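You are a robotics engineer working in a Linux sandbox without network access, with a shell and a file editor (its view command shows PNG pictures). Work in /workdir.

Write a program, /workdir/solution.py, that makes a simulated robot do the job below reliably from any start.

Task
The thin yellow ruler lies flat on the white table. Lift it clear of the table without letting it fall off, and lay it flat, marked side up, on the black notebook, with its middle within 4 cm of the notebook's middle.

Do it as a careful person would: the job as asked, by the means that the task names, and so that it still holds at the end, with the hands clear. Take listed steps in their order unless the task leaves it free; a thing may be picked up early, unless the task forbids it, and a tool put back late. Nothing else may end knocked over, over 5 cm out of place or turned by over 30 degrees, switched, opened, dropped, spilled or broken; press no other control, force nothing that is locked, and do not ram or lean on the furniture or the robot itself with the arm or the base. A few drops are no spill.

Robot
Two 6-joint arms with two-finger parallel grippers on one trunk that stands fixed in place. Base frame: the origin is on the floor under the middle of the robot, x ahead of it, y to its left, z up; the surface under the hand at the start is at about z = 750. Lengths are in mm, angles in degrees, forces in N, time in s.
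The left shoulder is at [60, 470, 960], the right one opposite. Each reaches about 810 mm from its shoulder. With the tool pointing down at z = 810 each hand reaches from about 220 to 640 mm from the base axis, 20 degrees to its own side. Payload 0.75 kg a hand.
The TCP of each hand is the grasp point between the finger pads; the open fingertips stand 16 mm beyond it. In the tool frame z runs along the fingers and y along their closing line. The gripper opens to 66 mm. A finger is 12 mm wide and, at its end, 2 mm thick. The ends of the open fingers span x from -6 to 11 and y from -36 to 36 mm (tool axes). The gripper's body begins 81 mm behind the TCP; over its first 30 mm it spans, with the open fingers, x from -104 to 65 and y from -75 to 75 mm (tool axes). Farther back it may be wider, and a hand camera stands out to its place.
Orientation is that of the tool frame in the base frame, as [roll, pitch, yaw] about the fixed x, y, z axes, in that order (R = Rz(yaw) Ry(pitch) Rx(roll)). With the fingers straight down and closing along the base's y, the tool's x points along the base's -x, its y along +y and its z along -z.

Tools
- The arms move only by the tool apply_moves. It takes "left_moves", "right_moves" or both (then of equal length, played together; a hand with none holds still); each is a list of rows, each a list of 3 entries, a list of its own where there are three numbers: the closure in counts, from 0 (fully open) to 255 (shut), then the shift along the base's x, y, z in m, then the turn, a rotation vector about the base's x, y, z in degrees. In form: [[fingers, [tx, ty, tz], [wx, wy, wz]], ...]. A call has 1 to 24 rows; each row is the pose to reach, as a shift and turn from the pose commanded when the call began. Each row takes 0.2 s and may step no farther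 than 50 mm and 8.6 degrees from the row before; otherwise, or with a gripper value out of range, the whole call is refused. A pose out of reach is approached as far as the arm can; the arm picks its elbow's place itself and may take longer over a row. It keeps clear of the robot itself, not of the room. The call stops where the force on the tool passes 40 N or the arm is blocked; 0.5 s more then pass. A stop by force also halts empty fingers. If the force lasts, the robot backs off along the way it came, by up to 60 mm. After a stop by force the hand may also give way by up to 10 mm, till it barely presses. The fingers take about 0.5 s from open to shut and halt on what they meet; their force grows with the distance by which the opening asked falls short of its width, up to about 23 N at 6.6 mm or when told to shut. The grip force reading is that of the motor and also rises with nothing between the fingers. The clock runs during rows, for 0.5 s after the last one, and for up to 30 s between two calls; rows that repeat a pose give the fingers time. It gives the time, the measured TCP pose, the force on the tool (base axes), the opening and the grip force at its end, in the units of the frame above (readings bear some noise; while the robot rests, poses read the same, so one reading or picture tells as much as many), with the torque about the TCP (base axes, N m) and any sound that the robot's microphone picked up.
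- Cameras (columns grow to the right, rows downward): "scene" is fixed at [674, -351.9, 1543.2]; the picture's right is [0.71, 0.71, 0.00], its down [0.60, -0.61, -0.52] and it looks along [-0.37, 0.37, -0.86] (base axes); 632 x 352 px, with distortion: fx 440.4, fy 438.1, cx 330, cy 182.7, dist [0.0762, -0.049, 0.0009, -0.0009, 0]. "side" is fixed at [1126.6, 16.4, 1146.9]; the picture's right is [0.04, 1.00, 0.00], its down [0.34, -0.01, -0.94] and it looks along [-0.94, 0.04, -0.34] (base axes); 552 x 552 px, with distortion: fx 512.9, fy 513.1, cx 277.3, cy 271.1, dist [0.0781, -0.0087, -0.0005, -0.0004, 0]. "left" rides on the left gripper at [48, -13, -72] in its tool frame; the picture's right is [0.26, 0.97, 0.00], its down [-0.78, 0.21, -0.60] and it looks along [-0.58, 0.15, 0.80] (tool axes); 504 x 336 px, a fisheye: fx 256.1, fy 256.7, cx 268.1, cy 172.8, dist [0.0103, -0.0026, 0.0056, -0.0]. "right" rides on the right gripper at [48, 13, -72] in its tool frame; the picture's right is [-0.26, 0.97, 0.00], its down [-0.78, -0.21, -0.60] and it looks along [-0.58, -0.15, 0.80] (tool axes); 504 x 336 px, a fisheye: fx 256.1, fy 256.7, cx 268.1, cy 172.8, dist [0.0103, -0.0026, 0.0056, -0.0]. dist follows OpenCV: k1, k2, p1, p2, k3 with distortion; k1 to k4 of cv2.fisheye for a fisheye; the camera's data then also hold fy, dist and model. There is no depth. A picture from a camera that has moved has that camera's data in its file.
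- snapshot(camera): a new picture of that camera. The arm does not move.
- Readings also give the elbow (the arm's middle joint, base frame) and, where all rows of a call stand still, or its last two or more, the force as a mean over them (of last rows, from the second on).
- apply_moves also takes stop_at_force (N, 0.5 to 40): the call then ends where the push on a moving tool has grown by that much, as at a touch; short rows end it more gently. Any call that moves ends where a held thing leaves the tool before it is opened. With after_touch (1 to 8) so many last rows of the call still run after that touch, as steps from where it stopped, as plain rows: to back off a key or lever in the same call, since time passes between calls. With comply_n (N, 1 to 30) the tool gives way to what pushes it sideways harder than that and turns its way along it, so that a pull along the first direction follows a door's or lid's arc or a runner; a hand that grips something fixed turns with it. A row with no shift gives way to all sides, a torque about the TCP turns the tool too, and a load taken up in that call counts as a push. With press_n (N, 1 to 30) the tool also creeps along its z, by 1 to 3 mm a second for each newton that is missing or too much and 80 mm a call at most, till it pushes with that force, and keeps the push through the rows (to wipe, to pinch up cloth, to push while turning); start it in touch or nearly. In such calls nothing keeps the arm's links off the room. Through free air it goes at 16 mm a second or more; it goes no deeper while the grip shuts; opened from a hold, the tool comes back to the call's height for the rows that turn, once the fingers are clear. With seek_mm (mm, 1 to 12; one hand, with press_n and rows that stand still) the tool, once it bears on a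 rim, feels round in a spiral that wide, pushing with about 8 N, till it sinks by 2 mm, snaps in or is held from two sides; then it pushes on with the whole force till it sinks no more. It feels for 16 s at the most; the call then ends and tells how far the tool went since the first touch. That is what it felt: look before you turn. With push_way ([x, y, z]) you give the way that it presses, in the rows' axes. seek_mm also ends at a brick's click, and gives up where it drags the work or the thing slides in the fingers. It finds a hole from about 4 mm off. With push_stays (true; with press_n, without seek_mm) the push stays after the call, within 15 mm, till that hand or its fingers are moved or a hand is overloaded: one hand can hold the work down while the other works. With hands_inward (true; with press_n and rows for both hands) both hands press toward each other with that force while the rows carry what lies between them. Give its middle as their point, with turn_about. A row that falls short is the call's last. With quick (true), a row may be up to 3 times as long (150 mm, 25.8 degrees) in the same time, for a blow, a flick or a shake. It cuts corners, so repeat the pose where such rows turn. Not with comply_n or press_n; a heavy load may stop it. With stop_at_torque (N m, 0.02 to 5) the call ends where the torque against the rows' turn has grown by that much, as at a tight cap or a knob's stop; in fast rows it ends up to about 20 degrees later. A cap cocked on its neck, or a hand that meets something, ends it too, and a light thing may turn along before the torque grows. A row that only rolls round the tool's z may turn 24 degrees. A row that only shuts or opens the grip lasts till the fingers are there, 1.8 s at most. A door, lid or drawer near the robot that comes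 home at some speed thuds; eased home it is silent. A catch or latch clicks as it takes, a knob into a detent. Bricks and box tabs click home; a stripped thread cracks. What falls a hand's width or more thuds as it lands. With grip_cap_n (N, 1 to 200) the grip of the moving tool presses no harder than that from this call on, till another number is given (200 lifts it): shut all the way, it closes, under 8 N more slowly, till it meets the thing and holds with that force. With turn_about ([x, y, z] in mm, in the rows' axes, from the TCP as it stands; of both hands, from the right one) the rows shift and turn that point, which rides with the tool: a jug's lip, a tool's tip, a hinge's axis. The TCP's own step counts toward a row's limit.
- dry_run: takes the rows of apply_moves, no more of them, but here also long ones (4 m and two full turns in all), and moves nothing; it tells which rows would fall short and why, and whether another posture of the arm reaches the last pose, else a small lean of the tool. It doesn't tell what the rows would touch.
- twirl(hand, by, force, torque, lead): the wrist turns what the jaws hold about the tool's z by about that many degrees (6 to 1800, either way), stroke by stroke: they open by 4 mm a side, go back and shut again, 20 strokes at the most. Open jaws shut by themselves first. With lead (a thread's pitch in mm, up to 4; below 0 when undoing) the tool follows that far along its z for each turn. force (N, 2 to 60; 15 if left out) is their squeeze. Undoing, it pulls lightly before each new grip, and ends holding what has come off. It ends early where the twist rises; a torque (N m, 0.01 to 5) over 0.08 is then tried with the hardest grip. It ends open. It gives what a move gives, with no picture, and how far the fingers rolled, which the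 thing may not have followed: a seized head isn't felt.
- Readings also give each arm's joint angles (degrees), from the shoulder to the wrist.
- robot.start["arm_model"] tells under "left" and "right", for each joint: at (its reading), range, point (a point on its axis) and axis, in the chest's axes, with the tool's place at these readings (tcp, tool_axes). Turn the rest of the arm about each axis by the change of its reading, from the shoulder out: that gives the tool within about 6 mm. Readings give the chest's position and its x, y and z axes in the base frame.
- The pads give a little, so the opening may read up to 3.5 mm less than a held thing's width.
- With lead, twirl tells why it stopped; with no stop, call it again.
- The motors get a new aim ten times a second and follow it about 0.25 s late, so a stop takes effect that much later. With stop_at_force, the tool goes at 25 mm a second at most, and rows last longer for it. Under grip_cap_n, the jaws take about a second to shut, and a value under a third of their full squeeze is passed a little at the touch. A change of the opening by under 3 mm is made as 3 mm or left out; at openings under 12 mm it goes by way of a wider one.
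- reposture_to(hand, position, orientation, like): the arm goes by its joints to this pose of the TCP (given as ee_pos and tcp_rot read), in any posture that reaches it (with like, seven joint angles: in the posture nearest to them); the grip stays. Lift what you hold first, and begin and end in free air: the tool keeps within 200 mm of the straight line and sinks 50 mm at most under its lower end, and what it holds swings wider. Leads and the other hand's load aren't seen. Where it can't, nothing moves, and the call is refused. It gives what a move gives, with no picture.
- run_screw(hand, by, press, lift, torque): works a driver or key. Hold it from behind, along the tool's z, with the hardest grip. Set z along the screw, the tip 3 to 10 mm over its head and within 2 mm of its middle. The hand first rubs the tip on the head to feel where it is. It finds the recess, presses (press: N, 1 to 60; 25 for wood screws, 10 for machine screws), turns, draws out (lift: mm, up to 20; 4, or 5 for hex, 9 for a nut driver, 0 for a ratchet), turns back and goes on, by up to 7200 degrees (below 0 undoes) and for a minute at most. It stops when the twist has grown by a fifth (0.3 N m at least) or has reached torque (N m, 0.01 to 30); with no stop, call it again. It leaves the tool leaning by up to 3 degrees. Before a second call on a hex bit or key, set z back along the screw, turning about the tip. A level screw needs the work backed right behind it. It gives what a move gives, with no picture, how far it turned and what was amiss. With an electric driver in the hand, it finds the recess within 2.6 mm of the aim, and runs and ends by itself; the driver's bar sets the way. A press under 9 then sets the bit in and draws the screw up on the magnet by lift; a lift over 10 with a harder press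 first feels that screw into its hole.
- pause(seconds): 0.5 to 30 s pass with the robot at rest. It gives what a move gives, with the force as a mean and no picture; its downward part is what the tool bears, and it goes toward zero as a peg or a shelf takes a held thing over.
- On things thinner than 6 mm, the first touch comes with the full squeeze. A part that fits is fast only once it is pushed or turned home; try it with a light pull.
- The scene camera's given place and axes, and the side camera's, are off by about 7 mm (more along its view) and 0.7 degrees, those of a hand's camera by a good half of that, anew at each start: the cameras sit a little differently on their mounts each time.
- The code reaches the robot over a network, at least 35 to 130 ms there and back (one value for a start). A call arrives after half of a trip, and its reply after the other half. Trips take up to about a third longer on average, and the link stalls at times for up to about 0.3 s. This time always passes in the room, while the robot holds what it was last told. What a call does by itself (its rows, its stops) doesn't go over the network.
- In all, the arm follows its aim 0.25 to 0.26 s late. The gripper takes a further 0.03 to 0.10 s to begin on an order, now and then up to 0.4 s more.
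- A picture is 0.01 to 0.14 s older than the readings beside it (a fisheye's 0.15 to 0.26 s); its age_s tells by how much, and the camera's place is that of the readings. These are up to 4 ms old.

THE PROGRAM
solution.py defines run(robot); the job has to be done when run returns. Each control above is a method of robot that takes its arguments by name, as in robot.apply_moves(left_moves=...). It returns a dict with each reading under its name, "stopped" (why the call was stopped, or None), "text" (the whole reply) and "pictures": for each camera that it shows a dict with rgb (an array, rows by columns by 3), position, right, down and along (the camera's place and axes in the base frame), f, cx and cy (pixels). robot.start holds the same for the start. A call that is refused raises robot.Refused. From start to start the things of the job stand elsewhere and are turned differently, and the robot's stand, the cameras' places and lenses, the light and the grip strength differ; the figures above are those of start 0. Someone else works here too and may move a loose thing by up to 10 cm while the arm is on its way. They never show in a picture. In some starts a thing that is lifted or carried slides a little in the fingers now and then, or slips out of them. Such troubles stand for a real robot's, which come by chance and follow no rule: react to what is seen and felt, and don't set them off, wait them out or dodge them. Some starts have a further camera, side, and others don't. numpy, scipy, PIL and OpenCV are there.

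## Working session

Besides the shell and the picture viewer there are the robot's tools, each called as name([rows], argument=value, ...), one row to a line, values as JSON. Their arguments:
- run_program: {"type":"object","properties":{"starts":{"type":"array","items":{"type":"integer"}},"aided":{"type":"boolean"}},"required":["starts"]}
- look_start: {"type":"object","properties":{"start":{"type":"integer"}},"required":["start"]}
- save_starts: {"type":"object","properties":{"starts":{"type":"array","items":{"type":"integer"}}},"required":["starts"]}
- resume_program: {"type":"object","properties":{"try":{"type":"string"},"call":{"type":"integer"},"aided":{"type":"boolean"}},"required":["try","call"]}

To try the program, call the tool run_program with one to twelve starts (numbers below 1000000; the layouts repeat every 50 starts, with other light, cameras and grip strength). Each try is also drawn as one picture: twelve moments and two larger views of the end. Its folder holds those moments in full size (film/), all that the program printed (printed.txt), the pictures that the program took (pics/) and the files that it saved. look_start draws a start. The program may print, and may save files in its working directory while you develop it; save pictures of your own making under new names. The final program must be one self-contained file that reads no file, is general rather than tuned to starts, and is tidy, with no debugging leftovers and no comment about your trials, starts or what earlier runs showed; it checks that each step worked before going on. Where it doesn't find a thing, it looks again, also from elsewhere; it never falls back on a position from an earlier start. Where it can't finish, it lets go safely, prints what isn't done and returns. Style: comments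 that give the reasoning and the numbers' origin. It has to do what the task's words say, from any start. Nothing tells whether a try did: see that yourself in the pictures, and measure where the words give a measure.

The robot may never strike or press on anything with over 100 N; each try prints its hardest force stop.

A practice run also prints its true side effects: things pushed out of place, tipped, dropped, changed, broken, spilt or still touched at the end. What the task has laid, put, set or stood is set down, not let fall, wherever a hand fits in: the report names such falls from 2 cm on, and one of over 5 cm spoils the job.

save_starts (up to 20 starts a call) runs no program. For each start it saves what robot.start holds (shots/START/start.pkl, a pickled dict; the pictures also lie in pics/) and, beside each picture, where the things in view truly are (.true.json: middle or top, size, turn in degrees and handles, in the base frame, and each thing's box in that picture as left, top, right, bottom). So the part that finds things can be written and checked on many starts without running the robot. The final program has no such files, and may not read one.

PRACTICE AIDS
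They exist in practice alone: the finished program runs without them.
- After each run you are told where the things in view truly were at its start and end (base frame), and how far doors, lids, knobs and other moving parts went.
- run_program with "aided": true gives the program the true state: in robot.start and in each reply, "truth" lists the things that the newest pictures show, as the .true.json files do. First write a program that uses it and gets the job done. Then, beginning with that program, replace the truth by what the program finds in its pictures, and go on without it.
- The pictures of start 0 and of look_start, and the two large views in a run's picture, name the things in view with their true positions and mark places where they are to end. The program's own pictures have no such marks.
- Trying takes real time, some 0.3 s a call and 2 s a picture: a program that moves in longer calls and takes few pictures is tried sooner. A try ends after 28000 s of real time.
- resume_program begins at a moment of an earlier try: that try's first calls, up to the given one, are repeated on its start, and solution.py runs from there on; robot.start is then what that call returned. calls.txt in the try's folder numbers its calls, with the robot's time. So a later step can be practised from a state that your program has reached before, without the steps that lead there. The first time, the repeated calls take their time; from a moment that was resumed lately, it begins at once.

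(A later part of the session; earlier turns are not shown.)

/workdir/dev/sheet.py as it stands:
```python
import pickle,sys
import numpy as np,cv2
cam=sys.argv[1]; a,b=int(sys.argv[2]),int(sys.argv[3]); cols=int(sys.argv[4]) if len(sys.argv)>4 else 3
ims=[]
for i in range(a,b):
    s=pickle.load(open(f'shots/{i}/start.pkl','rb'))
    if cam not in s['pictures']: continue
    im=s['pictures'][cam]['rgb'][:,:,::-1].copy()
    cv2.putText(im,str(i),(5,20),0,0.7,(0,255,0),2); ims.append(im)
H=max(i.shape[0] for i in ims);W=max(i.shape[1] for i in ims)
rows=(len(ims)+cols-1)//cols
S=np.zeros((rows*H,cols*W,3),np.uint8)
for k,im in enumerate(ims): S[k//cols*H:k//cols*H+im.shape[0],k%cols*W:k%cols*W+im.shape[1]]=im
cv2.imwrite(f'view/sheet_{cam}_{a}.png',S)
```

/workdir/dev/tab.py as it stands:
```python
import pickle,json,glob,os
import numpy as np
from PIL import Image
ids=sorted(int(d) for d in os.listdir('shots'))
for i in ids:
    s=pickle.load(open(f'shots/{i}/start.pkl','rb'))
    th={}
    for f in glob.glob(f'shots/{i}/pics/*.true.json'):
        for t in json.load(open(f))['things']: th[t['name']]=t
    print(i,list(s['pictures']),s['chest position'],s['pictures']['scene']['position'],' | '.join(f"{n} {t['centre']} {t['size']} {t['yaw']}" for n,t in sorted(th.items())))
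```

```bash
cd /workdir; cat shots/2/pics/000_scene.true.json; echo; sed -i "s/{t\['centre'\]} {t\['size'\]} {t\['yaw'\]}/{t.get('centre')} {t.get('size')} {t.get('yaw')}/" dev/tab.py; python3 dev/tab.py; python3 dev/sheet.py scene 0 12; python3 dev/sheet.py scene 12 24
```

```text
{"time_s": 0.0, "things": [{"name": "ruler", "centre": [486.0, 245.0, 751.0], "size": [312.0, 34.0, 3.0], "yaw": 112.0, "tilt": 0, "foot_top_z": [750.0, 753.0], "box": [351, 154, 445, 227]}, {"name": "notebook", "centre": [554.0, -110.0, 756.0], "size": [155.0, 210.0, 13.0], "yaw": 106.0, "tilt": 0, "foot_top_z": [750.0, 763.0], "box": [204, 206, 325, 316]}, {"name": "pencil", "centre": [420.0, 528.0, 754.0], "size": [172.0, 8.0, 8.0], "yaw": 90.0, "tilt": 0, "foot_top_z": [750.0, 758.0], "box": [455, 134, 511, 151]}, {"name": "top muslin square", "centre": [746.0, 204.0, 757.0], "corners": [[636.0, 316.0, 758.0], [604.0, 74.0, 756.0], [867.0, 104.0, 757.0], [873.0, 318.0, 757.0]], "top_z": 761.0, "own_corners": [[867.0, 104.0, 757.0], [873.0, 318.0, 757.0], [636.0, 316.0, 758.0], [604.0, 74.0, 756.0]], "lies_open": 1.0, "box": [359, 222, 548, 362]}, {"name": "muslin square", "centre": [745.0, 205.0, 756.0], "corners": [[628.0, 326.0, 754.0], [602.0, 78.0, 756.0], [867.0, 85.0, 753.0], [876.0, 327.0, 761.0]], "top_z": 761.0, "own_corners": [[867.0, 85.0, 753.0], [876.0, 327.0, 761.0], [628.0, 326.0, 754.0], [602.0, 78.0, 756.0]], "lies_open": 1.0, "box": [360, 220, 554, 367]}, {"name": "muslin square", "centre": [749.0, 207.0, 754.0], "corners": [[621.0, 330.0, 752.0], [603.0, 74.0, 752.0], [883.0, 86.0, 753.0], [881.0, 337.0, 753.0]], "top_z": 755.0, "own_corners": [[883.0, 86.0, 753.0], [881.0, 337.0, 753.0], [621.0, 330.0, 752.0], [603.0, 74.0, 752.0]], "lies_open": 1.0, "box": [361, 218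, 559, 368]}, {"name": "muslin square", "centre": [752.0, 213.0, 751.0], "corners": [[623.0, 340.0, 751.0], [593.0, 79.0, 752.0], [899.0, 101.0, 751.0], [887.0, 328.0, 751.0]], "top_z": 752.0, "own_corners": [[899.0, 101.0, 751.0], [887.0, 328.0, 751.0], [623.0, 340.0, 751.0], [593.0, 79.0, 752.0]], "lies_open": 1.0, "box": [358, 217, 480, 246]}, {"name": "muslin square", "centre": [755.0, 207.0, 755.0], "corners": [[602.0, 69.0, 752.0], [882.0, 99.0, 755.0], [898.0, 319.0, 755.0], [633.0, 339.0, 754.0]], "top_z": 757.0, "own_corners": [[882.0, 99.0, 755.0], [898.0, 319.0, 755.0], [633.0, 339.0, 754.0], [602.0, 69.0, 752.0]], "lies_open": 1.0, "box": [356, 220, 560, 368]}, {"name": "muslin square", "centre": [756.0, 211.0, 753.0], "corners": [[632.0, 340.0, 753.0], [605.0, 70.0, 752.0], [895.0, 92.0, 752.0], [884.0, 339.0, 752.0]], "top_z": 754.0, "own_corners": [[895.0, 92.0, 752.0], [884.0, 339.0, 752.0], [632.0, 340.0, 753.0], [605.0, 70.0, 752.0]], "lies_open": 1.0, "box": [355, 220, 560, 368]}, {"name": "muslin square", "centre": [759.0, 215.0, 753.0], "corners": [[649.0, 340.0, 753.0], [591.0, 88.0, 751.0], [893.0, 100.0, 753.0], [899.0, 329.0, 751.0]], "top_z": 755.0, "own_corners": [[893.0, 100.0, 753.0], [899.0, 329.0, 751.0], [649.0, 340.0, 753.0], [591.0, 88.0, 751.0]], "lies_open": 1.0, "box": [362, 226, 563, 368]}, {"name": "muslin square", "centre": [759.0, 211.0, 750.0], "corners": [[634.0, 340.0, 750.0], [597.0, 73.0, 751.0], [903.0, 93.0, 750.0], [895.0, 336.0, 750.0]], "top_z": 751.0, "own_corners": [[903.0, 93.0, 750.0], [895.0, 336.0, 750.0], [634.0, 340.0, 750.0], [597.0, 73.0, 751.0]], "lies_open": 1.0, "box": [357, 242, 565, 368]}, {"name": "muslin square", "centre": [762.0, 207.0, 752.0], "corners": [[643.0, 336.0, 752.0], [606.0, 71.0, 751.0], [892.0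, 88.0, 752.0], [902.0, 332.0, 750.0]], "top_z": 753.0, "own_corners": [[892.0, 88.0, 752.0], [902.0, 332.0, 750.0], [643.0, 336.0, 752.0], [606.0, 71.0, 751.0]], "lies_open": 1.0, "box": [360, 253, 565, 368]}]}
0 ['scene', 'right', 'left', 'side'] [0.0, 0.1, 959.9] [ 674.  -351.9 1543.2] notebook [383.0, -137.0, 756.0] [155.0, 210.0, 13.0] 63.0 | ruler [464.0, 230.0, 751.0] [312.0, 34.0, 3.0] 77.0
1 ['scene', 'right', 'left', 'side'] [-0.1, -0.2, 960.1] [1051.7   56.5 1310.5] notebook [431.0, -191.0, 756.0] [155.0, 210.0, 13.0] -94.0 | ruler [474.0, 130.0, 751.0] [312.0, 34.0, 3.0] -129.0
2 ['scene', 'right', 'left', 'side'] [-0.1, 0.0, 959.9] [1050.8 -172.  1443.2] muslin square [762.0, 207.0, 752.0] None None | notebook [554.0, -110.0, 756.0] [155.0, 210.0, 13.0] 106.0 | pencil [420.0, 528.0, 754.0] [172.0, 8.0, 8.0] 90.0 | ruler [486.0, 245.0, 751.0] [312.0, 34.0, 3.0] 112.0 | top muslin square [746.0, 204.0, 757.0] None None
3 ['scene', 'right', 'left', 'side'] [-0.0, 0.1, 959.9] [ 650.9 -402.2 1480.8] muslin square [755.0, 207.0, 755.0] None None | notebook [452.0, -64.0, 756.0] [155.0, 210.0, 13.0] 66.0 | ruler [491.0, 249.0, 751.0] [312.0, 34.0, 3.0] 118.0 | top muslin square [746.0, 204.0, 757.0] None None
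4 ['scene', 'right', 'left', 'side'] [0.1, -0.1, 959.9] [1128.9  296.1 1632.4] muslin square [662.0, 157.0, 752.0] None None | notebook [373.0, -103.0, 756.0] [155.0, 210.0, 13.0] -31.0 | pencil [320.0, 489.0, 754.0] [172.0, 8.0, 8.0] 90.0 | ruler [335.0, 172.0, 751.0] [312.0, 34.0, 3.0] 148.0 | top muslin square [646.0, 154.0, 757.0] None None
5 ['scene', 'right', 'left', 'side'] [-0.1, -0.2, 960.0] [1022.9  150.7 1417.6] notebook [509.0, -177.0, 756.0] [155.0, 210.0, 13.0] -175.0 | pencil [377.0, 500.0, 754.0] [172.0, 8.0, 8.0] 90.0 | ruler [490.0, 134.0, 751.0] [312.0, 34.0, 3.0] -68.0
6 ['scene', 'right', 'left', 'side'] [0.0, -0.0, 959.9] [ 987.4  -57.8 1390.2] muslin square [712.0, 157.0, 752.0] None None | notebook [420.0, -103.0, 756.0] [155.0, 210.0, 13.0] -162.0 | pencil [454.0, 550.0, 754.0] [172.0, 8.0, 8.0] 90.0 | ruler [379.0, 225.0, 751.0] [312.0, 34.0, 3.0] -66.0 | top muslin square [696.0, 154.0, 757.0] None None
7 ['scene', 'right', 'left', 'side'] [0.1, -0.0, 959.9] [ 673.2 -398.4 1596.7] muslin square [662.0, 107.0, 752.0] None None | notebook [453.0, -223.0, 756.0] [155.0, 210.0, 13.0] 104.0 | pencil [320.0, 422.0, 754.0] [172.0, 8.0, 8.0] 90.0 | ruler [334.0, 172.0, 751.0] [312.0, 34.0, 3.0] 125.0 | top muslin square [646.0, 104.0, 757.0] None None
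8 ['scene', 'right', 'left', 'side'] [0.1, -0.3, 960.1] [1169.4 -363.  1582. ] muslin square [712.0, 157.0, 752.0] None None | notebook [375.0, -139.0, 756.0] [155.0, 210.0, 13.0] -12.0 | pencil [370.0, 485.0, 754.0] [172.0, 8.0, 8.0] 90.0 | ruler [417.0, 209.0, 751.0] [312.0, 34.0, 3.0] -44.0 | top muslin square [696.0, 154.0, 757.0] None None
9 ['scene', 'right', 'left', 'side'] [-0.0, -0.1, 960.0] [ 946.4  114.  1313.4] notebook [422.0, -155.0, 756.0] [155.0, 210.0, 13.0] 84.0 | ruler [459.0, -11.0, 751.0] [312.0, 34.0, 3.0] 0.0
10 ['scene', 'right', 'left', 'side'] [-0.1, 0.2, 959.8] [1091.8 -126.1 1405.4] muslin square [762.0, 157.0, 752.0] None None | notebook [550.0, -155.0, 756.0] [155.0, 210.0, 13.0] 154.0 | pencil [420.0, 482.0, 754.0] [172.0, 8.0, 8.0] 90.0 | ruler [454.0, 157.0, 751.0] [312.0, 34.0, 3.0] -129.0 | top muslin square [746.0, 154.0, 757.0] None None
11 ['scene', 'right', 'left', 'side'] [-0.1, -0.1, 959.9] [ 816.5  474.6 1591.4] muslin square [712.0, 157.0, 752.0] None None | notebook [635.0, -101.0, 756.0] [155.0, 210.0, 13.0] -64.0 | pencil [439.0, 550.0, 754.0] [172.0, 8.0, 8.0] 90.0 | ruler [389.0, 222.0, 751.0] [312.0, 34.0, 3.0] -140.0 | top muslin square [696.0, 154.0, 757.0] None None
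12 ['scene', 'right', 'left', 'side'] [-0.0, 0.1, 960.1] [ 793.1  456.4 1498.3] muslin square [762.0, 107.0, 752.0] None None | notebook [425.0, -117.0, 756.0] [155.0, 210.0, 13.0] 96.0 | pencil [359.0, 500.0, 754.0] [172.0, 8.0, 8.0] 90.0 | ruler [421.0, 249.0, 751.0] [312.0, 34.0, 3.0] -118.0 | top muslin square [746.0, 104.0, 757.0] None None
13 ['scene', 'right', 'left', 'side'] [-0.0, -0.1, 960.0] [ 692.3 -355.7 1597.1] muslin square [712.0, 157.0, 752.0] None None | notebook [593.0, -98.0, 756.0] [155.0, 210.0, 13.0] -174.0 | pencil [463.0, 550.0, 754.0] [172.0, 8.0, 8.0] 90.0 | ruler [390.0, 264.0, 751.0] [312.0, 34.0, 3.0] 49.0 | top muslin square [696.0, 154.0, 757.0] None None
14 ['scene', 'right', 'left', 'side'] [-0.1, -0.2, 959.9] [ 892.2 -479.7 1331.9] notebook [555.0, -118.0, 756.0] [155.0, 210.0, 13.0] 6.0 | pencil [420.0, 550.0, 754.0] [172.0, 8.0, 8.0] 90.0 | ruler [494.0, 169.0, 751.0] [312.0, 34.0, 3.0] -81.0
15 ['scene', 'right', 'left', 'side'] [0.2, -0.1, 960.0] [1094.8 -214.2 1361.5] muslin square [712.0, 207.0, 752.0] None None | notebook [585.0, -67.0, 756.0] [155.0, 210.0, 13.0] -61.0 | pencil [423.0, 600.0, 754.0] [172.0, 8.0, 8.0] 90.0 | ruler [386.0, 229.0, 751.0] [312.0, 34.0, 3.0] 129.0 | top muslin square [696.0, 204.0, 757.0] None None
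16 ['scene', 'right', 'left', 'side'] [-0.2, -0.2, 960.0] [ 728.8  440.2 1496.4] muslin square [662.0, 107.0, 752.0] None None | notebook [429.0, -167.0, 756.0] [155.0, 210.0, 13.0] 148.0 | ruler [337.0, 169.0, 751.0] [312.0, 34.0, 3.0] -48.0 | top muslin square [646.0, 104.0, 757.0] None None
17 ['scene', 'right', 'left', 'side'] [-0.1, -0.1, 960.3] [1051.2 -416.3 1335. ] muslin square [762.0, 157.0, 752.0] None None | notebook [551.0, -160.0, 756.0] [155.0, 210.0, 13.0] -123.0 | pencil [483.0, 550.0, 754.0] [172.0, 8.0, 8.0] 90.0 | ruler [543.0, 199.0, 751.0] [312.0, 34.0, 3.0] -79.0 | top muslin square [746.0, 154.0, 757.0] None None
18 ['scene', 'right', 'left', 'side'] [0.1, -0.0, 960.1] [ 639.5 -314.9 1479.6] muslin square [712.0, 107.0, 752.0] None None | notebook [336.0, -98.0, 756.0] [155.0, 210.0, 13.0] 176.0 | pencil [370.0, 459.0, 754.0] [172.0, 8.0, 8.0] 90.0 | ruler [389.0, 170.0, 751.0] [312.0, 34.0, 3.0] -65.0 | top muslin square [696.0, 104.0, 757.0] None None
19 ['scene', 'right', 'left', 'side'] [-0.0, -0.1, 960.0] [ 861.   515.7 1306.5] muslin square [662.0, 157.0, 752.0] None None | notebook [438.0, -136.0, 756.0] [155.0, 210.0, 13.0] 173.0 | pencil [320.0, 493.0, 754.0] [172.0, 8.0, 8.0] 90.0 | ruler [309.0, 189.0, 751.0] [312.0, 34.0, 3.0] -64.0 | top muslin square [646.0, 154.0, 757.0] None None
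20 ['scene', 'right', 'left', 'side'] [-0.3, -0.1, 960.1] [1057.8 -564.6 1567.9] muslin square [712.0, 207.0, 752.0] None None | notebook [476.0, -78.0, 756.0] [155.0, 210.0, 13.0] 176.0 | pencil [370.0, 554.0, 754.0] [172.0, 8.0, 8.0] 90.0 | ruler [404.0, 221.0, 751.0] [312.0, 34.0, 3.0] 116.0 | top muslin square [696.0, 204.0, 757.0] None None
21 ['scene', 'right', 'left', 'side'] [-0.0, 0.1, 959.9] [ 898.9  327.  1363.1] muslin square [662.0, 157.0, 752.0] None None | notebook [396.0, 2.0, 756.0] [155.0, 210.0, 13.0] -4.0 | pencil [398.0, 550.0, 754.0] [172.0, 8.0, 8.0] 90.0 | ruler [314.0, 272.0, 751.0] [312.0, 34.0, 3.0] 137.0 | top muslin square [646.0, 154.0, 757.0] None None
22 ['scene', 'right', 'left', 'side'] [0.1, -0.0, 960.1] [ 861.5  315.5 1457.6] muslin square [712.0, 57.0, 752.0] None None | notebook [417.0, -270.0, 756.0] [155.0, 210.0, 13.0] -177.0 | pencil [291.0, 450.0, 754.0] [172.0, 8.0, 8.0] 90.0 | ruler [374.0, 146.0, 751.0] [312.0, 34.0, 3.0] 76.0 | top muslin square [696.0, 54.0, 757.0] None None
23 ['scene', 'right', 'left', 'side'] [-0.1, 0.0, 960.2] [1115.3   74.8 1762.8] muslin square [662.0, 107.0, 752.0] None None | notebook [427.0, -139.0, 756.0] [155.0, 210.0, 13.0] -78.0 | pencil [320.0, 417.0, 754.0] [172.0, 8.0, 8.0] 90.0 | ruler [406.0, 141.0, 751.0] [312.0, 34.0, 3.0] 112.0 | top muslin square [646.0, 104.0, 757.0] None None
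24 ['scene', 'right', 'left', 'side'] [0.1, -0.1, 960.0] [ 960.8  164.7 1521.1] muslin square [762.0, 157.0, 752.0] None None | notebook [448.0, -151.0, 756.0] [155.0, 210.0, 13.0] -57.0 | pencil [382.0, 550.0, 754.0] [172.0, 8.0, 8.0] 90.0 | ruler [477.0, 269.0, 751.0] [312.0, 34.0, 3.0] 56.0 | top muslin square [746.0, 154.0, 757.0] None None
25 ['scene', 'right', 'left', 'side'] [0.2, -0.0, 959.9] [ 949.3  442.6 1551.8] notebook [669.0, -141.0, 756.0] [155.0, 210.0, 13.0] 144.0 | ruler [454.0, 180.0, 751.0] [312.0, 34.0, 3.0] 91.0
26 ['scene', 'right', 'left', 'side'] [0.1, -0.1, 960.0] [ 860.7 -506.2 1388.7] muslin square [712.0, 107.0, 752.0] None None | notebook [464.0, -211.0, 756.0] [155.0, 210.0, 13.0] -58.0 | ruler [393.0, 64.0, 751.0] [312.0, 34.0, 3.0] 131.0 | top muslin square [696.0, 104.0, 757.0] None None
27 ['scene', 'right', 'left', 'side'] [0.0, 0.0, 960.2] [ 906.5  291.9 1438.7] muslin square [762.0, 157.0, 752.0] None None | notebook [413.0, -160.0, 756.0] [155.0, 210.0, 13.0] 75.0 | pencil [420.0, 494.0, 754.0] [172.0, 8.0, 8.0] 90.0 | ruler [538.0, 159.0, 751.0] [312.0, 34.0, 3.0] 89.0 | top muslin square [746.0, 154.0, 757.0] None None
28 ['scene', 'right', 'left', 'side'] [0.0, 0.0, 960.1] [ 836.  -491.3 1363.6] muslin square [712.0, 157.0, 752.0] None None | notebook [490.0, -129.0, 756.0] [155.0, 210.0, 13.0] 18.0 | pencil [370.0, 514.0, 754.0] [172.0, 8.0, 8.0] 90.0 | ruler [434.0, 244.0, 751.0] [312.0, 34.0, 3.0] -81.0 | top muslin square [696.0, 154.0, 757.0] None None
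29 ['scene', 'right', 'left', 'side'] [-0.0, 0.0, 960.1] [ 772.3 -924.  1468.5] notebook [453.0, -151.0, 756.0] [155.0, 210.0, 13.0] 165.0 | pencil [420.0, 465.0, 754.0] [172.0, 8.0, 8.0] 90.0 | ruler [401.0, 112.0, 751.0] [312.0, 34.0, 3.0] 53.0
30 ['scene', 'right', 'left', 'side'] [-0.1, -0.1, 960.1] [ 909.3 -652.1 1555.5] muslin square [662.0, 207.0, 752.0] None None | notebook [366.0, -73.0, 756.0] [155.0, 210.0, 13.0] 21.0 | pencil [399.0, 600.0, 754.0] [172.0, 8.0, 8.0] 90.0 | ruler [399.0, 240.0, 751.0] [312.0, 34.0, 3.0] -110.0 | top muslin square [646.0, 204.0, 757.0] None None
31 ['scene', 'right', 'left', 'side'] [0.1, -0.1, 960.0] [ 869.7 -391.3 1489.4] muslin square [662.0, 107.0, 752.0] None None | notebook [494.0, -187.0, 756.0] [155.0, 210.0, 13.0] -161.0 | pencil [405.0, 500.0, 754.0] [172.0, 8.0, 8.0] 90.0 | ruler [412.0, 205.0, 751.0] [312.0, 34.0, 3.0] 70.0 | top muslin square [646.0, 104.0, 757.0] None None
32 ['scene', 'right', 'left', 'side'] [0.1, -0.0, 960.0] [ 906.6  497.7 1481.5] muslin square [712.0, 107.0, 752.0] None None | notebook [660.0, -163.0, 756.0] [155.0, 210.0, 13.0] -54.0 | ruler [363.0, 117.0, 751.0] [312.0, 34.0, 3.0] 128.0 | top muslin square [696.0, 104.0, 757.0] None None
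33 ['scene', 'right', 'left', 'side'] [0.2, -0.0, 959.8] [ 816.2  702.3 1350.6] muslin square [712.0, 207.0, 752.0] None None | notebook [397.0, -79.0, 756.0] [155.0, 210.0, 13.0] -52.0 | pencil [333.0, 600.0, 754.0] [172.0, 8.0, 8.0] 90.0 | ruler [424.0, 330.0, 751.0] [312.0, 34.0, 3.0] -93.0 | top muslin square [696.0, 204.0, 757.0] None None
34 ['scene', 'right', 'left', 'side'] [-0.1, -0.1, 959.9] [ 872.3  429.  1848.5] muslin square [699.0, 157.0, 754.0] None None | notebook [410.0, -155.0, 756.0] [155.0, 210.0, 13.0] 100.0 | ruler [476.0, 150.0, 751.0] [312.0, 34.0, 3.0] -74.0 | top muslin square [696.0, 154.0, 757.0] None None
35 ['scene', 'right', 'left', 'side'] [-0.0, 0.1, 960.0] [ 841.5  674.5 1318. ] muslin square [712.0, 157.0, 752.0] None None | notebook [429.0, -114.0, 756.0] [155.0, 210.0, 13.0] 134.0 | pencil [293.0, 550.0, 754.0] [172.0, 8.0, 8.0] 90.0 | ruler [410.0, 285.0, 751.0] [312.0, 34.0, 3.0] -115.0 | top muslin square [696.0, 154.0, 757.0] None None
36 ['scene', 'right', 'left', 'side'] [0.0, -0.0, 959.9] [ 908.8 -542.  1313.5] muslin square [756.0, 157.0, 755.0] None None | notebook [527.0, -146.0, 756.0] [155.0, 210.0, 13.0] 137.0 | pencil [420.0, 514.0, 754.0] [172.0, 8.0, 8.0] 90.0 | ruler [480.0, 237.0, 751.0] [312.0, 34.0, 3.0] 78.0 | top muslin square [746.0, 154.0, 757.0] None None
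37 ['scene', 'right', 'left', 'side'] [-0.0, -0.1, 960.0] [1076.6 -475.1 1760.9] muslin square [710.0, 115.0, 753.0] None None | notebook [481.0, -166.0, 756.0] [155.0, 210.0, 13.0] -148.0 | ruler [391.0, 212.0, 751.0] [312.0, 34.0, 3.0] -84.0 | top muslin square [696.0, 104.0, 757.0] None None
38 ['scene', 'right', 'left', 'side'] [0.0, 0.1, 960.0] [ 748.4 -564.7 1437.9] notebook [558.0, -186.0, 756.0] [155.0, 210.0, 13.0] 95.0 | pencil [370.0, 494.0, 754.0] [172.0, 8.0, 8.0] 90.0 | ruler [380.0, 169.0, 751.0] [312.0, 34.0, 3.0] -86.0
39 ['scene', 'right', 'left', 'side'] [-0.2, -0.1, 960.0] [ 925.9  386.6 1413.7] notebook [463.0, -158.0, 756.0] [155.0, 210.0, 13.0] 138.0 | ruler [417.0, 155.0, 751.0] [312.0, 34.0, 3.0] 86.0
40 ['scene', 'right', 'left', 'side'] [-0.0, 0.1, 960.1] [ 907.1 -423.9 1347.7] notebook [497.0, -186.0, 756.0] [155.0, 210.0, 13.0] 89.0 | ruler [408.0, 59.0, 751.0] [312.0, 34.0, 3.0] 61.0
41 ['scene', 'right', 'left', 'side'] [-0.0, 0.0, 960.0] [ 754.7  313.7 1560.6] muslin square [762.0, 107.0, 752.0] None None | notebook [480.0, -242.0, 756.0] [155.0, 210.0, 13.0] 90.0 | pencil [420.0, 418.0, 754.0] [172.0, 8.0, 8.0] 90.0 | ruler [527.0, 115.0, 751.0] [312.0, 34.0, 3.0] 94.0 | top muslin square [746.0, 104.0, 757.0] None None
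42 ['scene', 'right', 'left', 'side'] [-0.1, 0.1, 960.0] [ 941.4 -170.  1330.4] notebook [371.0, -143.0, 756.0] [155.0, 210.0, 13.0] 97.0 | ruler [409.0, 144.0, 751.0] [312.0, 34.0, 3.0] -70.0
43 ['scene', 'right', 'left', 'side'] [0.1, -0.1, 960.1] [ 655.7 -447.5 1482.5] notebook [381.0, -152.0, 756.0] [155.0, 210.0, 13.0] -64.0 | ruler [380.0, 156.0, 751.0] [312.0, 34.0, 3.0] 97.0
44 ['scene', 'right', 'left', 'side'] [-0.1, 0.1, 960.1] [ 954.4  693.8 1618.8] notebook [392.0, -149.0, 756.0] [155.0, 210.0, 13.0] 173.0 | ruler [382.0, 189.0, 751.0] [312.0, 34.0, 3.0] 63.0
45 ['scene', 'right', 'left', 'side'] [0.0, 0.2, 960.0] [1046.9 -102.3 1440.5] muslin square [762.0, 157.0, 752.0] None None | notebook [517.0, -157.0, 756.0] [155.0, 210.0, 13.0] 19.0 | pencil [465.0, 550.0, 754.0] [172.0, 8.0, 8.0] 90.0 | ruler [485.0, 163.0, 751.0] [312.0, 34.0, 3.0] -74.0 | top muslin square [746.0, 154.0, 757.0] None None
46 ['scene', 'right', 'left', 'side'] [-0.1, 0.2, 959.9] [ 920.1  -44.  1310.3] muslin square [710.0, 165.0, 753.0] None None | notebook [341.0, -102.0, 756.0] [155.0, 210.0, 13.0] -176.0 | ruler [381.0, 139.0, 751.0] [312.0, 34.0, 3.0] -46.0 | top muslin square [696.0, 154.0, 757.0] None None
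47 ['scene', 'right', 'left', 'side'] [-0.0, 0.0, 960.2] [ 946.6  336.4 1349.6] muslin square [662.0, 107.0, 752.0] None None | notebook [445.0, -208.0, 756.0] [155.0, 210.0, 13.0] 3.0 | ruler [437.0, 132.0, 751.0] [312.0, 34.0, 3.0] 90.0 | top muslin square [646.0, 104.0, 757.0] None None
48 ['scene', 'right', 'left', 'side'] [0.1, 0.1, 960.1] [ 984.9 -218.  1267.8] muslin square [712.0, 107.0, 752.0] None None | notebook [386.0, -239.0, 756.0] [155.0, 210.0, 13.0] -87.0 | ruler [403.0, 50.0, 751.0] [312.0, 34.0, 3.0] -140.0 | top muslin square [696.0, 104.0, 757.0] None None
49 ['scene', 'right', 'left', 'side'] [-0.1, 0.0, 960.0] [ 829.5 -464.5 1467.7] muslin square [662.0, 157.0, 752.0] None None | notebook [562.0, -147.0, 756.0] [155.0, 210.0, 13.0] 167.0 | ruler [391.0, 206.0, 751.0] [312.0, 34.0, 3.0] 58.0 | top muslin square [646.0, 154.0, 757.0] None None
50 ['scene', 'right', 'left', 'side'] [0.0, -0.0, 960.0] [ 953.  -428.4 1785. ] muslin square [712.0, 157.0, 752.0] None None | notebook [383.0, -137.0, 756.0] [155.0, 210.0, 13.0] 63.0 | ruler [464.0, 230.0, 751.0] [312.0, 34.0, 3.0] 77.0 | top muslin square [696.0, 154.0, 757.0] None None
51 ['scene', 'right', 'left', 'side'] [0.2, 0.1, 960.1] [1042.8 -611.4 1601.7] muslin square [762.0, 157.0, 752.0] None None | notebook [431.0, -191.0, 756.0] [155.0, 210.0, 13.0] -94.0 | pencil [362.0, 550.0, 754.0] [172.0, 8.0, 8.0] 90.0 | ruler [474.0, 130.0, 751.0] [312.0, 34.0, 3.0] -129.0 | top muslin square [746.0, 154.0, 757.0] None None
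52 ['scene', 'right', 'left', 'side'] [0.1, 0.1, 959.9] [ 777.  -397.9 1513.4] notebook [554.0, -110.0, 756.0] [155.0, 210.0, 13.0] 106.0 | pencil [420.0, 528.0, 754.0] [172.0, 8.0, 8.0] 90.0 | ruler [486.0, 245.0, 751.0] [312.0, 34.0, 3.0] 112.0
53 ['scene', 'right', 'left', 'side'] [0.0, -0.1, 960.0] [ 777.4 -464.9 1331.7] muslin square [762.0, 207.0, 752.0] None None | notebook [452.0, -64.0, 756.0] [155.0, 210.0, 13.0] 66.0 | pencil [340.0, 600.0, 754.0] [172.0, 8.0, 8.0] 90.0 | ruler [491.0, 249.0, 751.0] [312.0, 34.0, 3.0] 118.0 | top muslin square [746.0, 204.0, 757.0] None None
54 ['scene', 'right', 'left', 'side'] [-0.0, -0.1, 960.3] [ 798.5  240.2 1510.3] muslin square [662.0, 157.0, 752.0] None None | notebook [373.0, -103.0, 756.0] [155.0, 210.0, 13.0] -31.0 | pencil [320.0, 489.0, 754.0] [172.0, 8.0, 8.0] 90.0 | pressed napkin [803.0, 476.0, 754.0] None None | ruler [335.0, 172.0, 751.0] [312.0, 34.0, 3.0] 148.0 | specked napkin [801.0, 471.0, 759.0] None None | top muslin square [646.0, 154.0, 757.0] None None
55 ['scene', 'right', 'left', 'side'] [0.0, 0.1, 959.9] [ 704.2  372.5 1561.1] muslin square [756.0, 107.0, 755.0] None None | notebook [509.0, -177.0, 756.0] [155.0, 210.0, 13.0] -175.0 | pencil [377.0, 500.0, 754.0] [172.0, 8.0, 8.0] 90.0 | ruler [490.0, 134.0, 751.0] [312.0, 34.0, 3.0] -68.0 | top muslin square [746.0, 104.0, 757.0] None None
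56 ['scene', 'right', 'left', 'side'] [-0.1, 0.0, 960.1] [ 831.7   64.4 1563.4] muslin square [709.0, 161.0, 750.0] None None | notebook [420.0, -103.0, 756.0] [155.0, 210.0, 13.0] -162.0 | pencil [454.0, 550.0, 754.0] [172.0, 8.0, 8.0] 90.0 | ruler [379.0, 225.0, 751.0] [312.0, 34.0, 3.0] -66.0 | top muslin square [696.0, 154.0, 757.0] None None
57 ['scene', 'right', 'left', 'side'] [0.0, 0.1, 960.1] [ 664.1  403.8 1590.2] muslin square [662.0, 107.0, 752.0] None None | notebook [453.0, -223.0, 756.0] [155.0, 210.0, 13.0] 104.0 | pencil [320.0, 422.0, 754.0] [172.0, 8.0, 8.0] 90.0 | ruler [334.0, 172.0, 751.0] [312.0, 34.0, 3.0] 125.0 | top muslin square [646.0, 104.0, 757.0] None None
58 ['scene', 'right', 'left', 'side'] [0.1, -0.0, 960.0] [ 938.1 -483.8 1730.1] notebook [375.0, -139.0, 756.0] [155.0, 210.0, 13.0] -12.0 | pencil [370.0, 485.0, 754.0] [172.0, 8.0, 8.0] 90.0 | ruler [417.0, 209.0, 751.0] [312.0, 34.0, 3.0] -44.0
59 ['scene', 'right', 'left', 'side'] [-0.2, 0.1, 960.0] [1329.4   32.4 1414.8] muslin square [762.0, 157.0, 752.0] None None | notebook [422.0, -155.0, 756.0] [155.0, 210.0, 13.0] 84.0 | ruler [459.0, -11.0, 751.0] [312.0, 34.0, 3.0] 0.0 | top muslin square [746.0, 154.0, 757.0] None None
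```

View /workdir/view/sheet_scene_0.png

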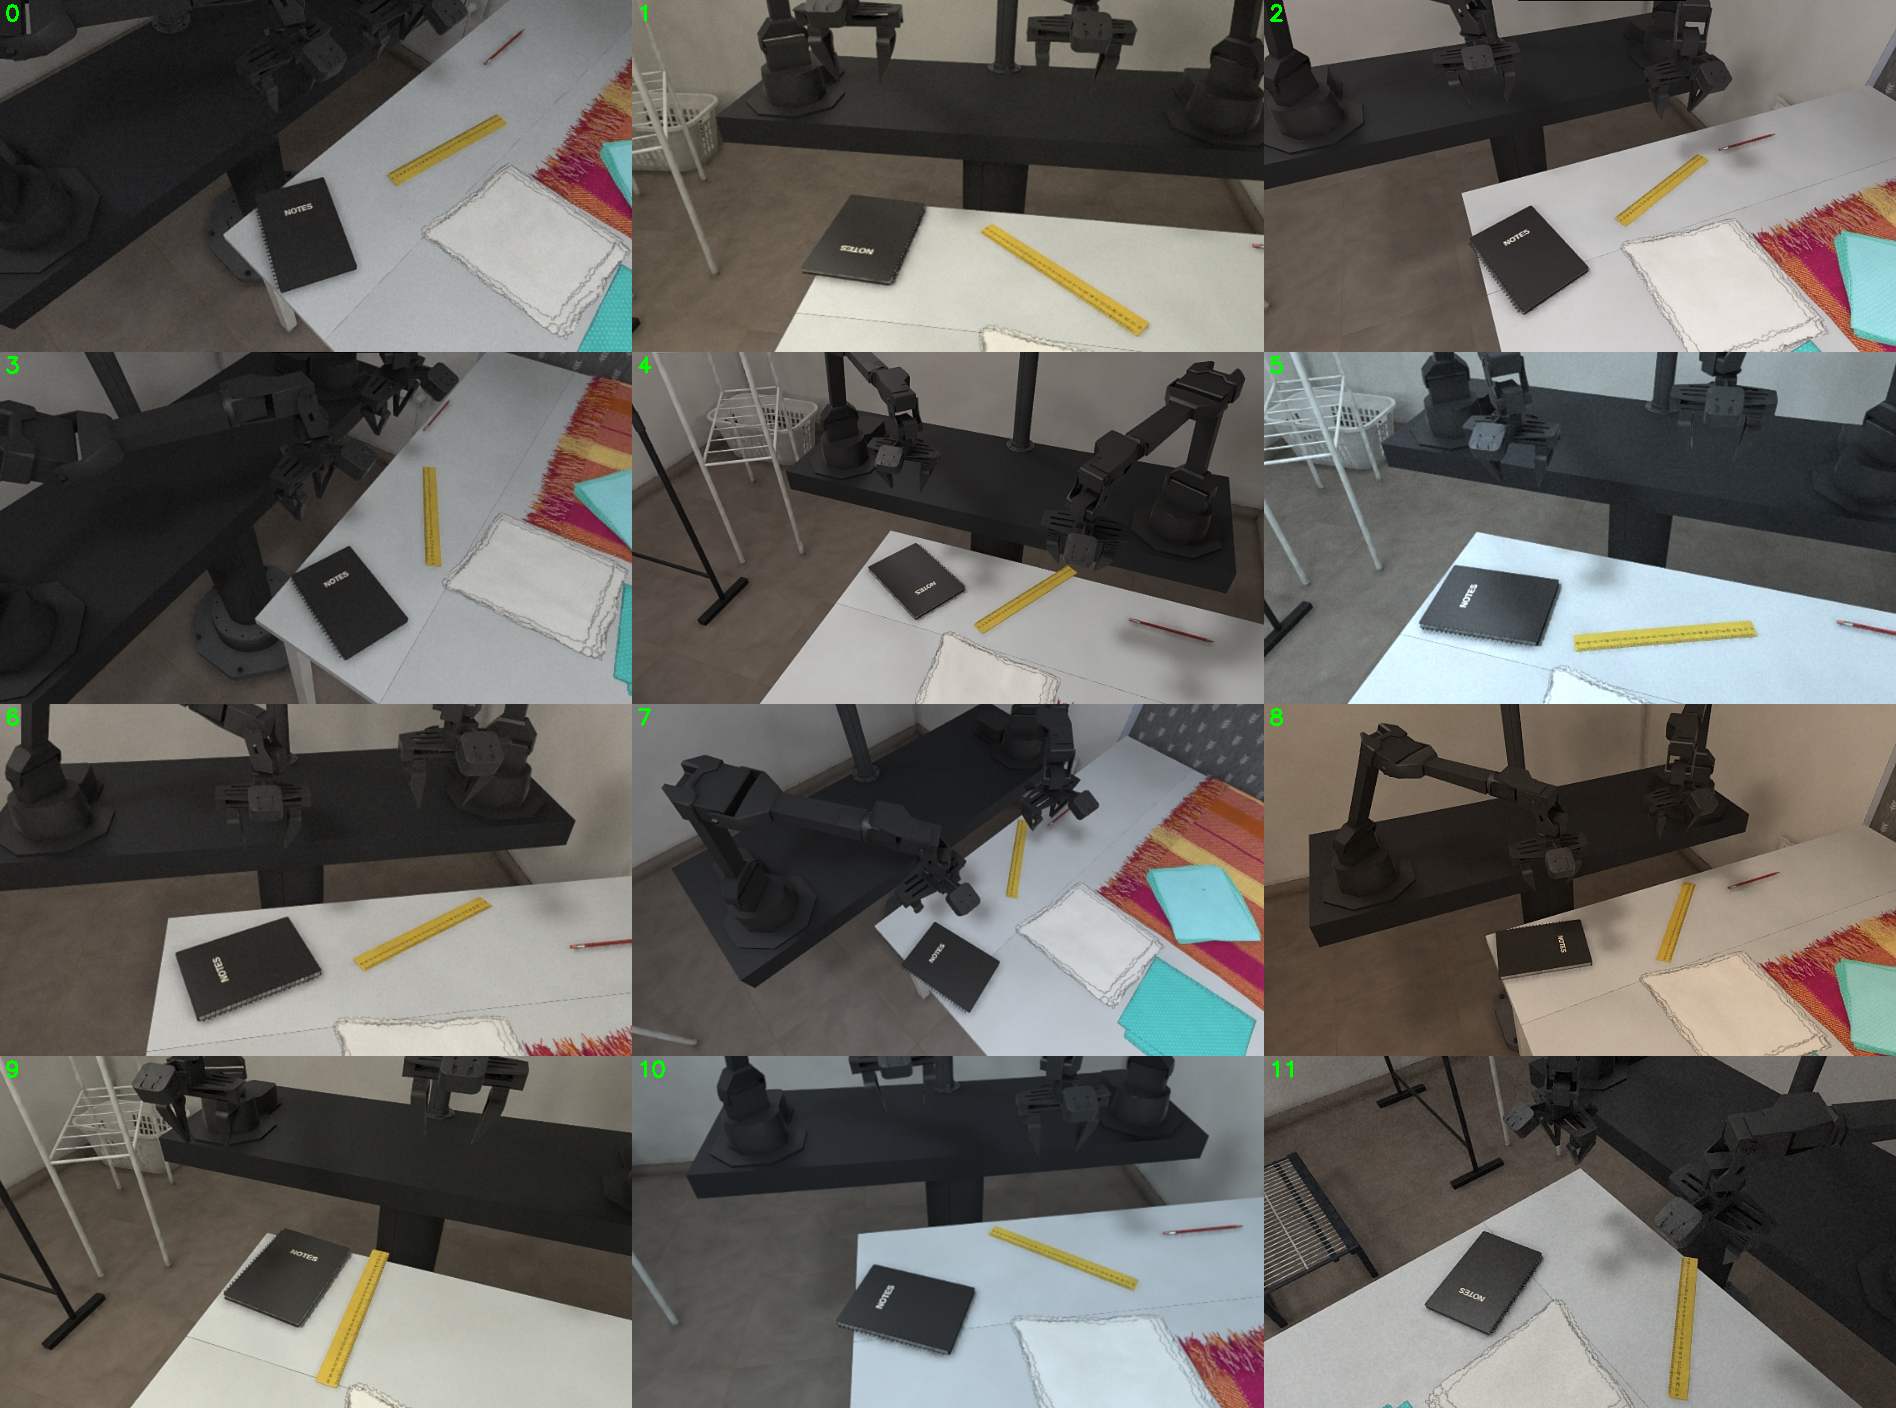

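View /workdir/view/sheet_scene_12.png

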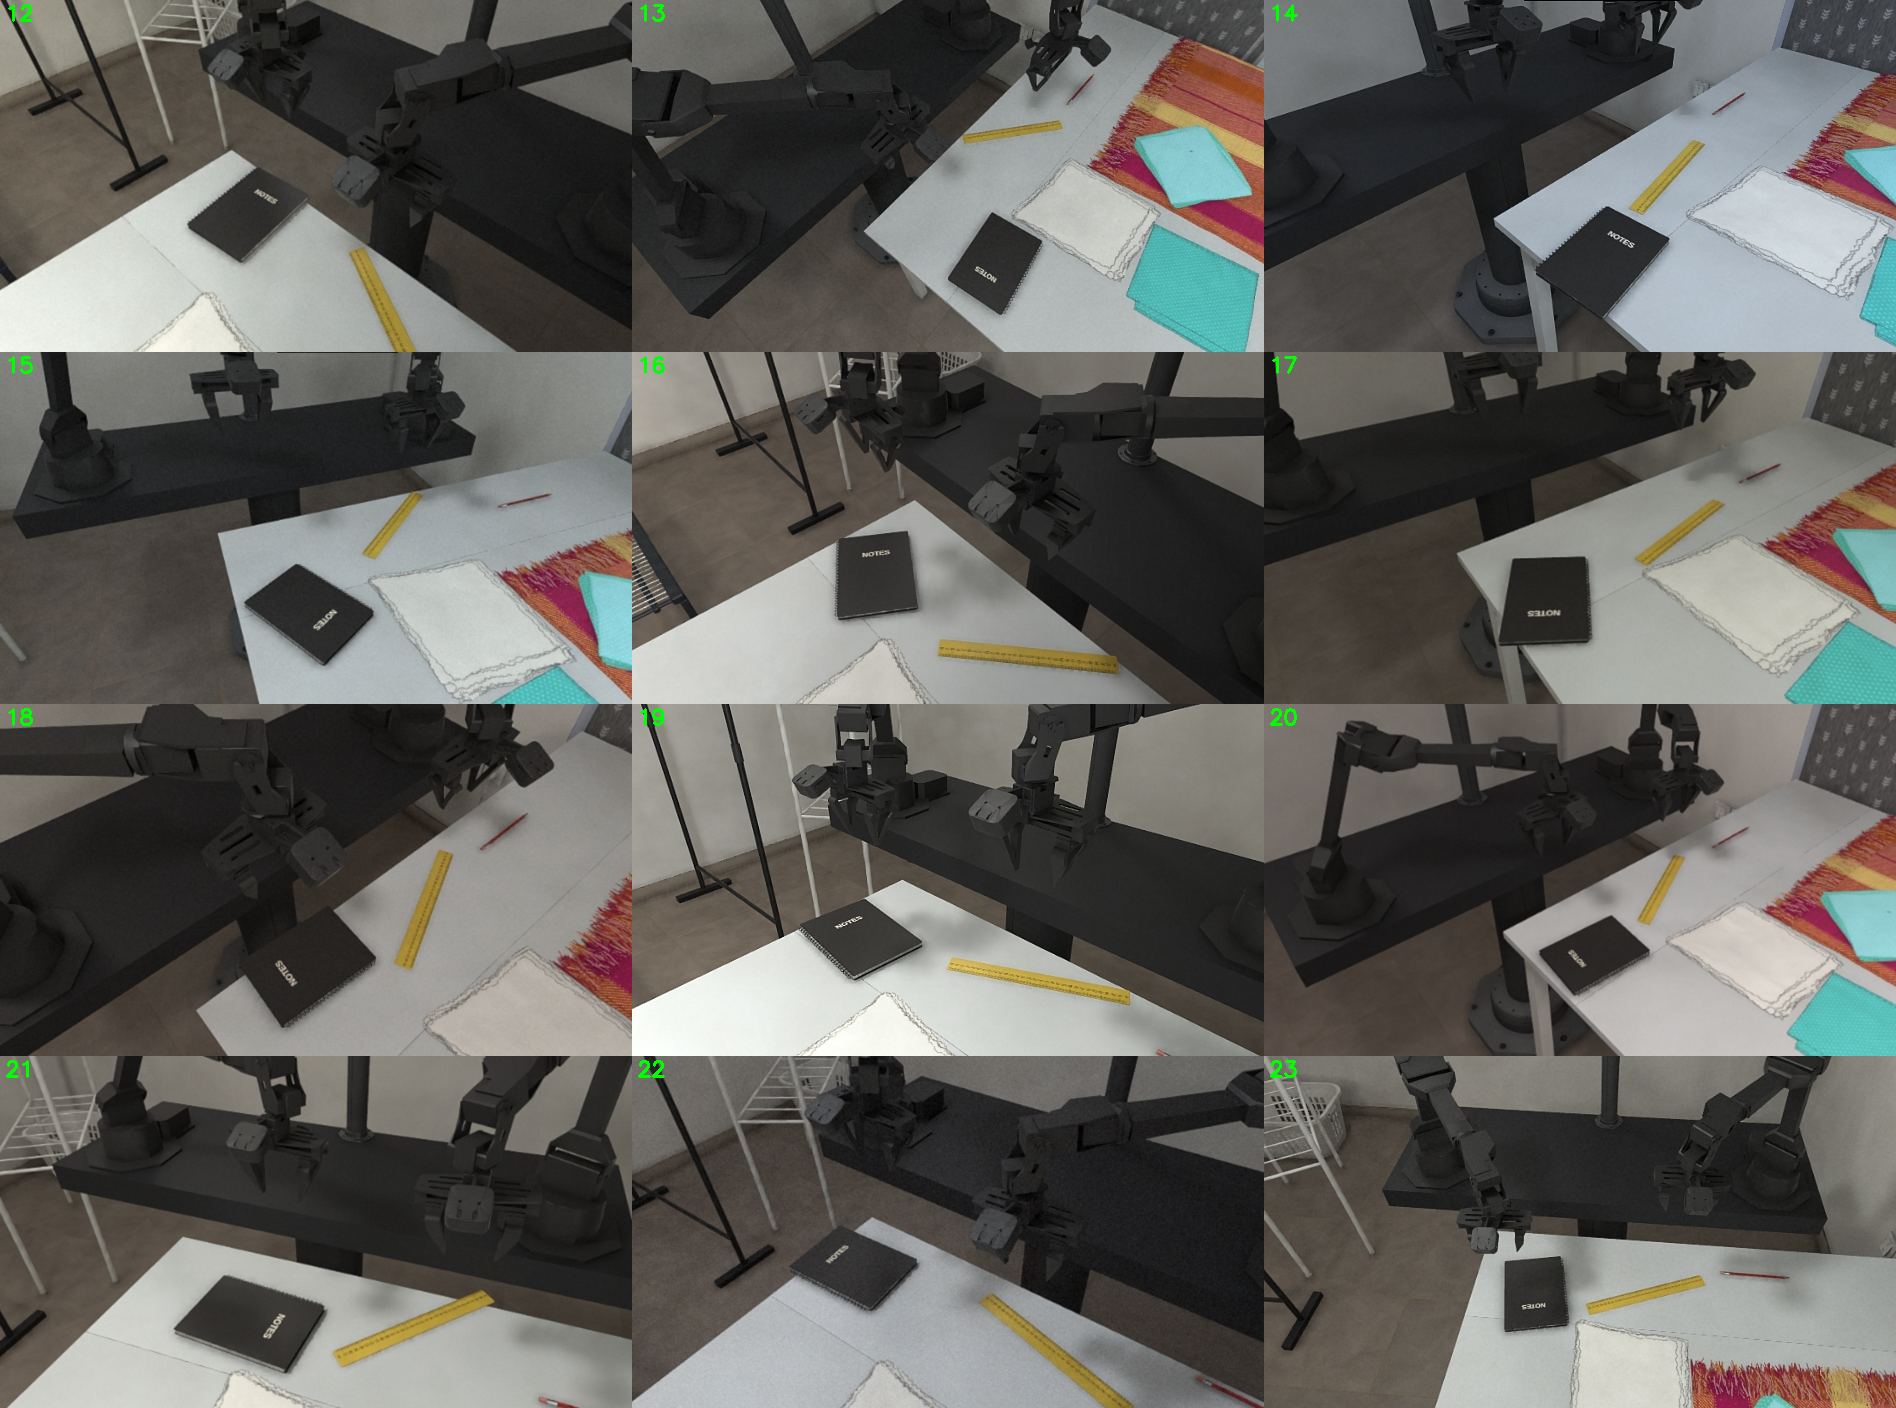

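```bash
cd /workdir; cat > dev/lib0.py <<'E'
import numpy as np, cv2, pickle, time
from scipy.spatial.transform import Rotation as Rot
np.set_printoptions(precision=1, suppress=True, linewidth=200)
def unit(v): v=np.asarray(v,float); return v/np.linalg.norm(v)
class Arm:
    def __init__(s, robot, side):
        s.robot=robot; s.side=side; s.r=robot.start; s.grip=0; s.log=[]
    @property
    def p(s): return np.array(s.r[s.side+'_ee_pos'],float)
    @property
    def R(s): return Rot.from_euler('xyz',s.r[s.side+'_tcp_rot'],degrees=True).as_matrix()
    @property
    def F(s): return np.array(s.r[s.side+'_contact_force'])
    def show(s,tag=''):
        r=s.r;h=s.side
        print(f"{tag:12s} t={r['time_s']} p={r[h+'_ee_pos']} rot={r[h+'_tcp_rot']} F={r[h+'_contact_force']} M={r[h+'_moment']} w={r[h+'_gripper_width']} gf={r[h+'_gripper_force']} q={r[h+'_joint angles']} stop={r['stopped']} pics={list(r.get('pictures',{}))}")
        for t in r.get('truth',[]) or []:
            if isinstance(t,dict) and t.get('name')=='ruler': print('      truth',t['centre'],t['yaw'],t['tilt'],t['foot_top_z'])
    def rows(s,rows,**kw):
        s.r=s.robot.apply_moves(**{s.side+'_moves':rows},**kw); s.log.append(s.r); return s.r
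    def by(s,d=(0,0,0),w=(0,0,0),grip=None,step=30,astep=6,hold=0,**kw):
        if grip is not None: s.grip=grip
        d=np.array(d,float);w=np.array(w,float)
        n=max(1,int(np.ceil(np.linalg.norm(d)/step)),int(np.ceil(np.linalg.norm(w)/astep)))
        k=int(np.ceil(n/(24-hold)))
        n=int(np.ceil(n/k))
        for j in range(k):
            rows=[[s.grip,list(d/k*(i+1)/n/1000),list(w/k*(i+1)/n)] for i in range(n)]
            rows+= [rows[-1]]*hold
            s.rows(rows,**kw)
            if s.r['stopped']: break
        return s.r
    def to(s,p,R=None,**kw):
        w=(0,0,0) if R is None else Rot.from_matrix(R@s.R.T).as_rotvec(degrees=True)
        return s.by(np.array(p)-s.p,w,**kw)
    def snap(s,cam):
        r=s.robot.snapshot(camera=cam); s.log.append(r); return r
def tool_R(head,tilt=0):
    """head: direction (deg) of tool -x in the table plane; tilt leans the fingers toward it"""
    return Rot.from_euler('z',head,degrees=True).as_matrix()@Rot.from_euler('y',-tilt,degrees=True).as_matrix()@np.diag([-1.,1,-1])
E
cat > dev/e1.py <<'E'
def run(robot):
    print(robot.start.get('truth'))
    tr=robot.start['truth']
    if isinstance(tr,dict): tr=tr['things']
    T={t['name']:t for t in tr}
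    c=np.array(T['ruler']['centre']); yaw=T['ruler']['yaw']
    L=Arm(robot,'left')
    head=(yaw+45+90)%180-90-45
    print(head)
    R=tool_R(head)
    L.to([c[0],c[1],850],R); L.show('above'); print(L.r['text']); print(L.r.get('truth'))
    L.to([c[0],c[1],850],R); L.show('above')
    L.snap('left');L.snap('side')
    L.to([c[0],c[1],790],R); L.show('low')
    L.snap('left');L.snap('side')
    for i in range(12):
        L.by([0,0,-3]); L.show('down')
    L.snap('left');L.snap('side')
    L.by(grip=255,hold=4); L.show('grip'); print(L.r['text'])
    L.snap('left');L.snap('side')
    L.by([0,0,40],step=10); L.show('lift')
    L.snap('left');L.snap('side')
    pickle.dump(L.log,open('log.pkl','wb'))
E
cat dev/lib0.py dev/e1.py > solution.py
```

```text
(no output)
```

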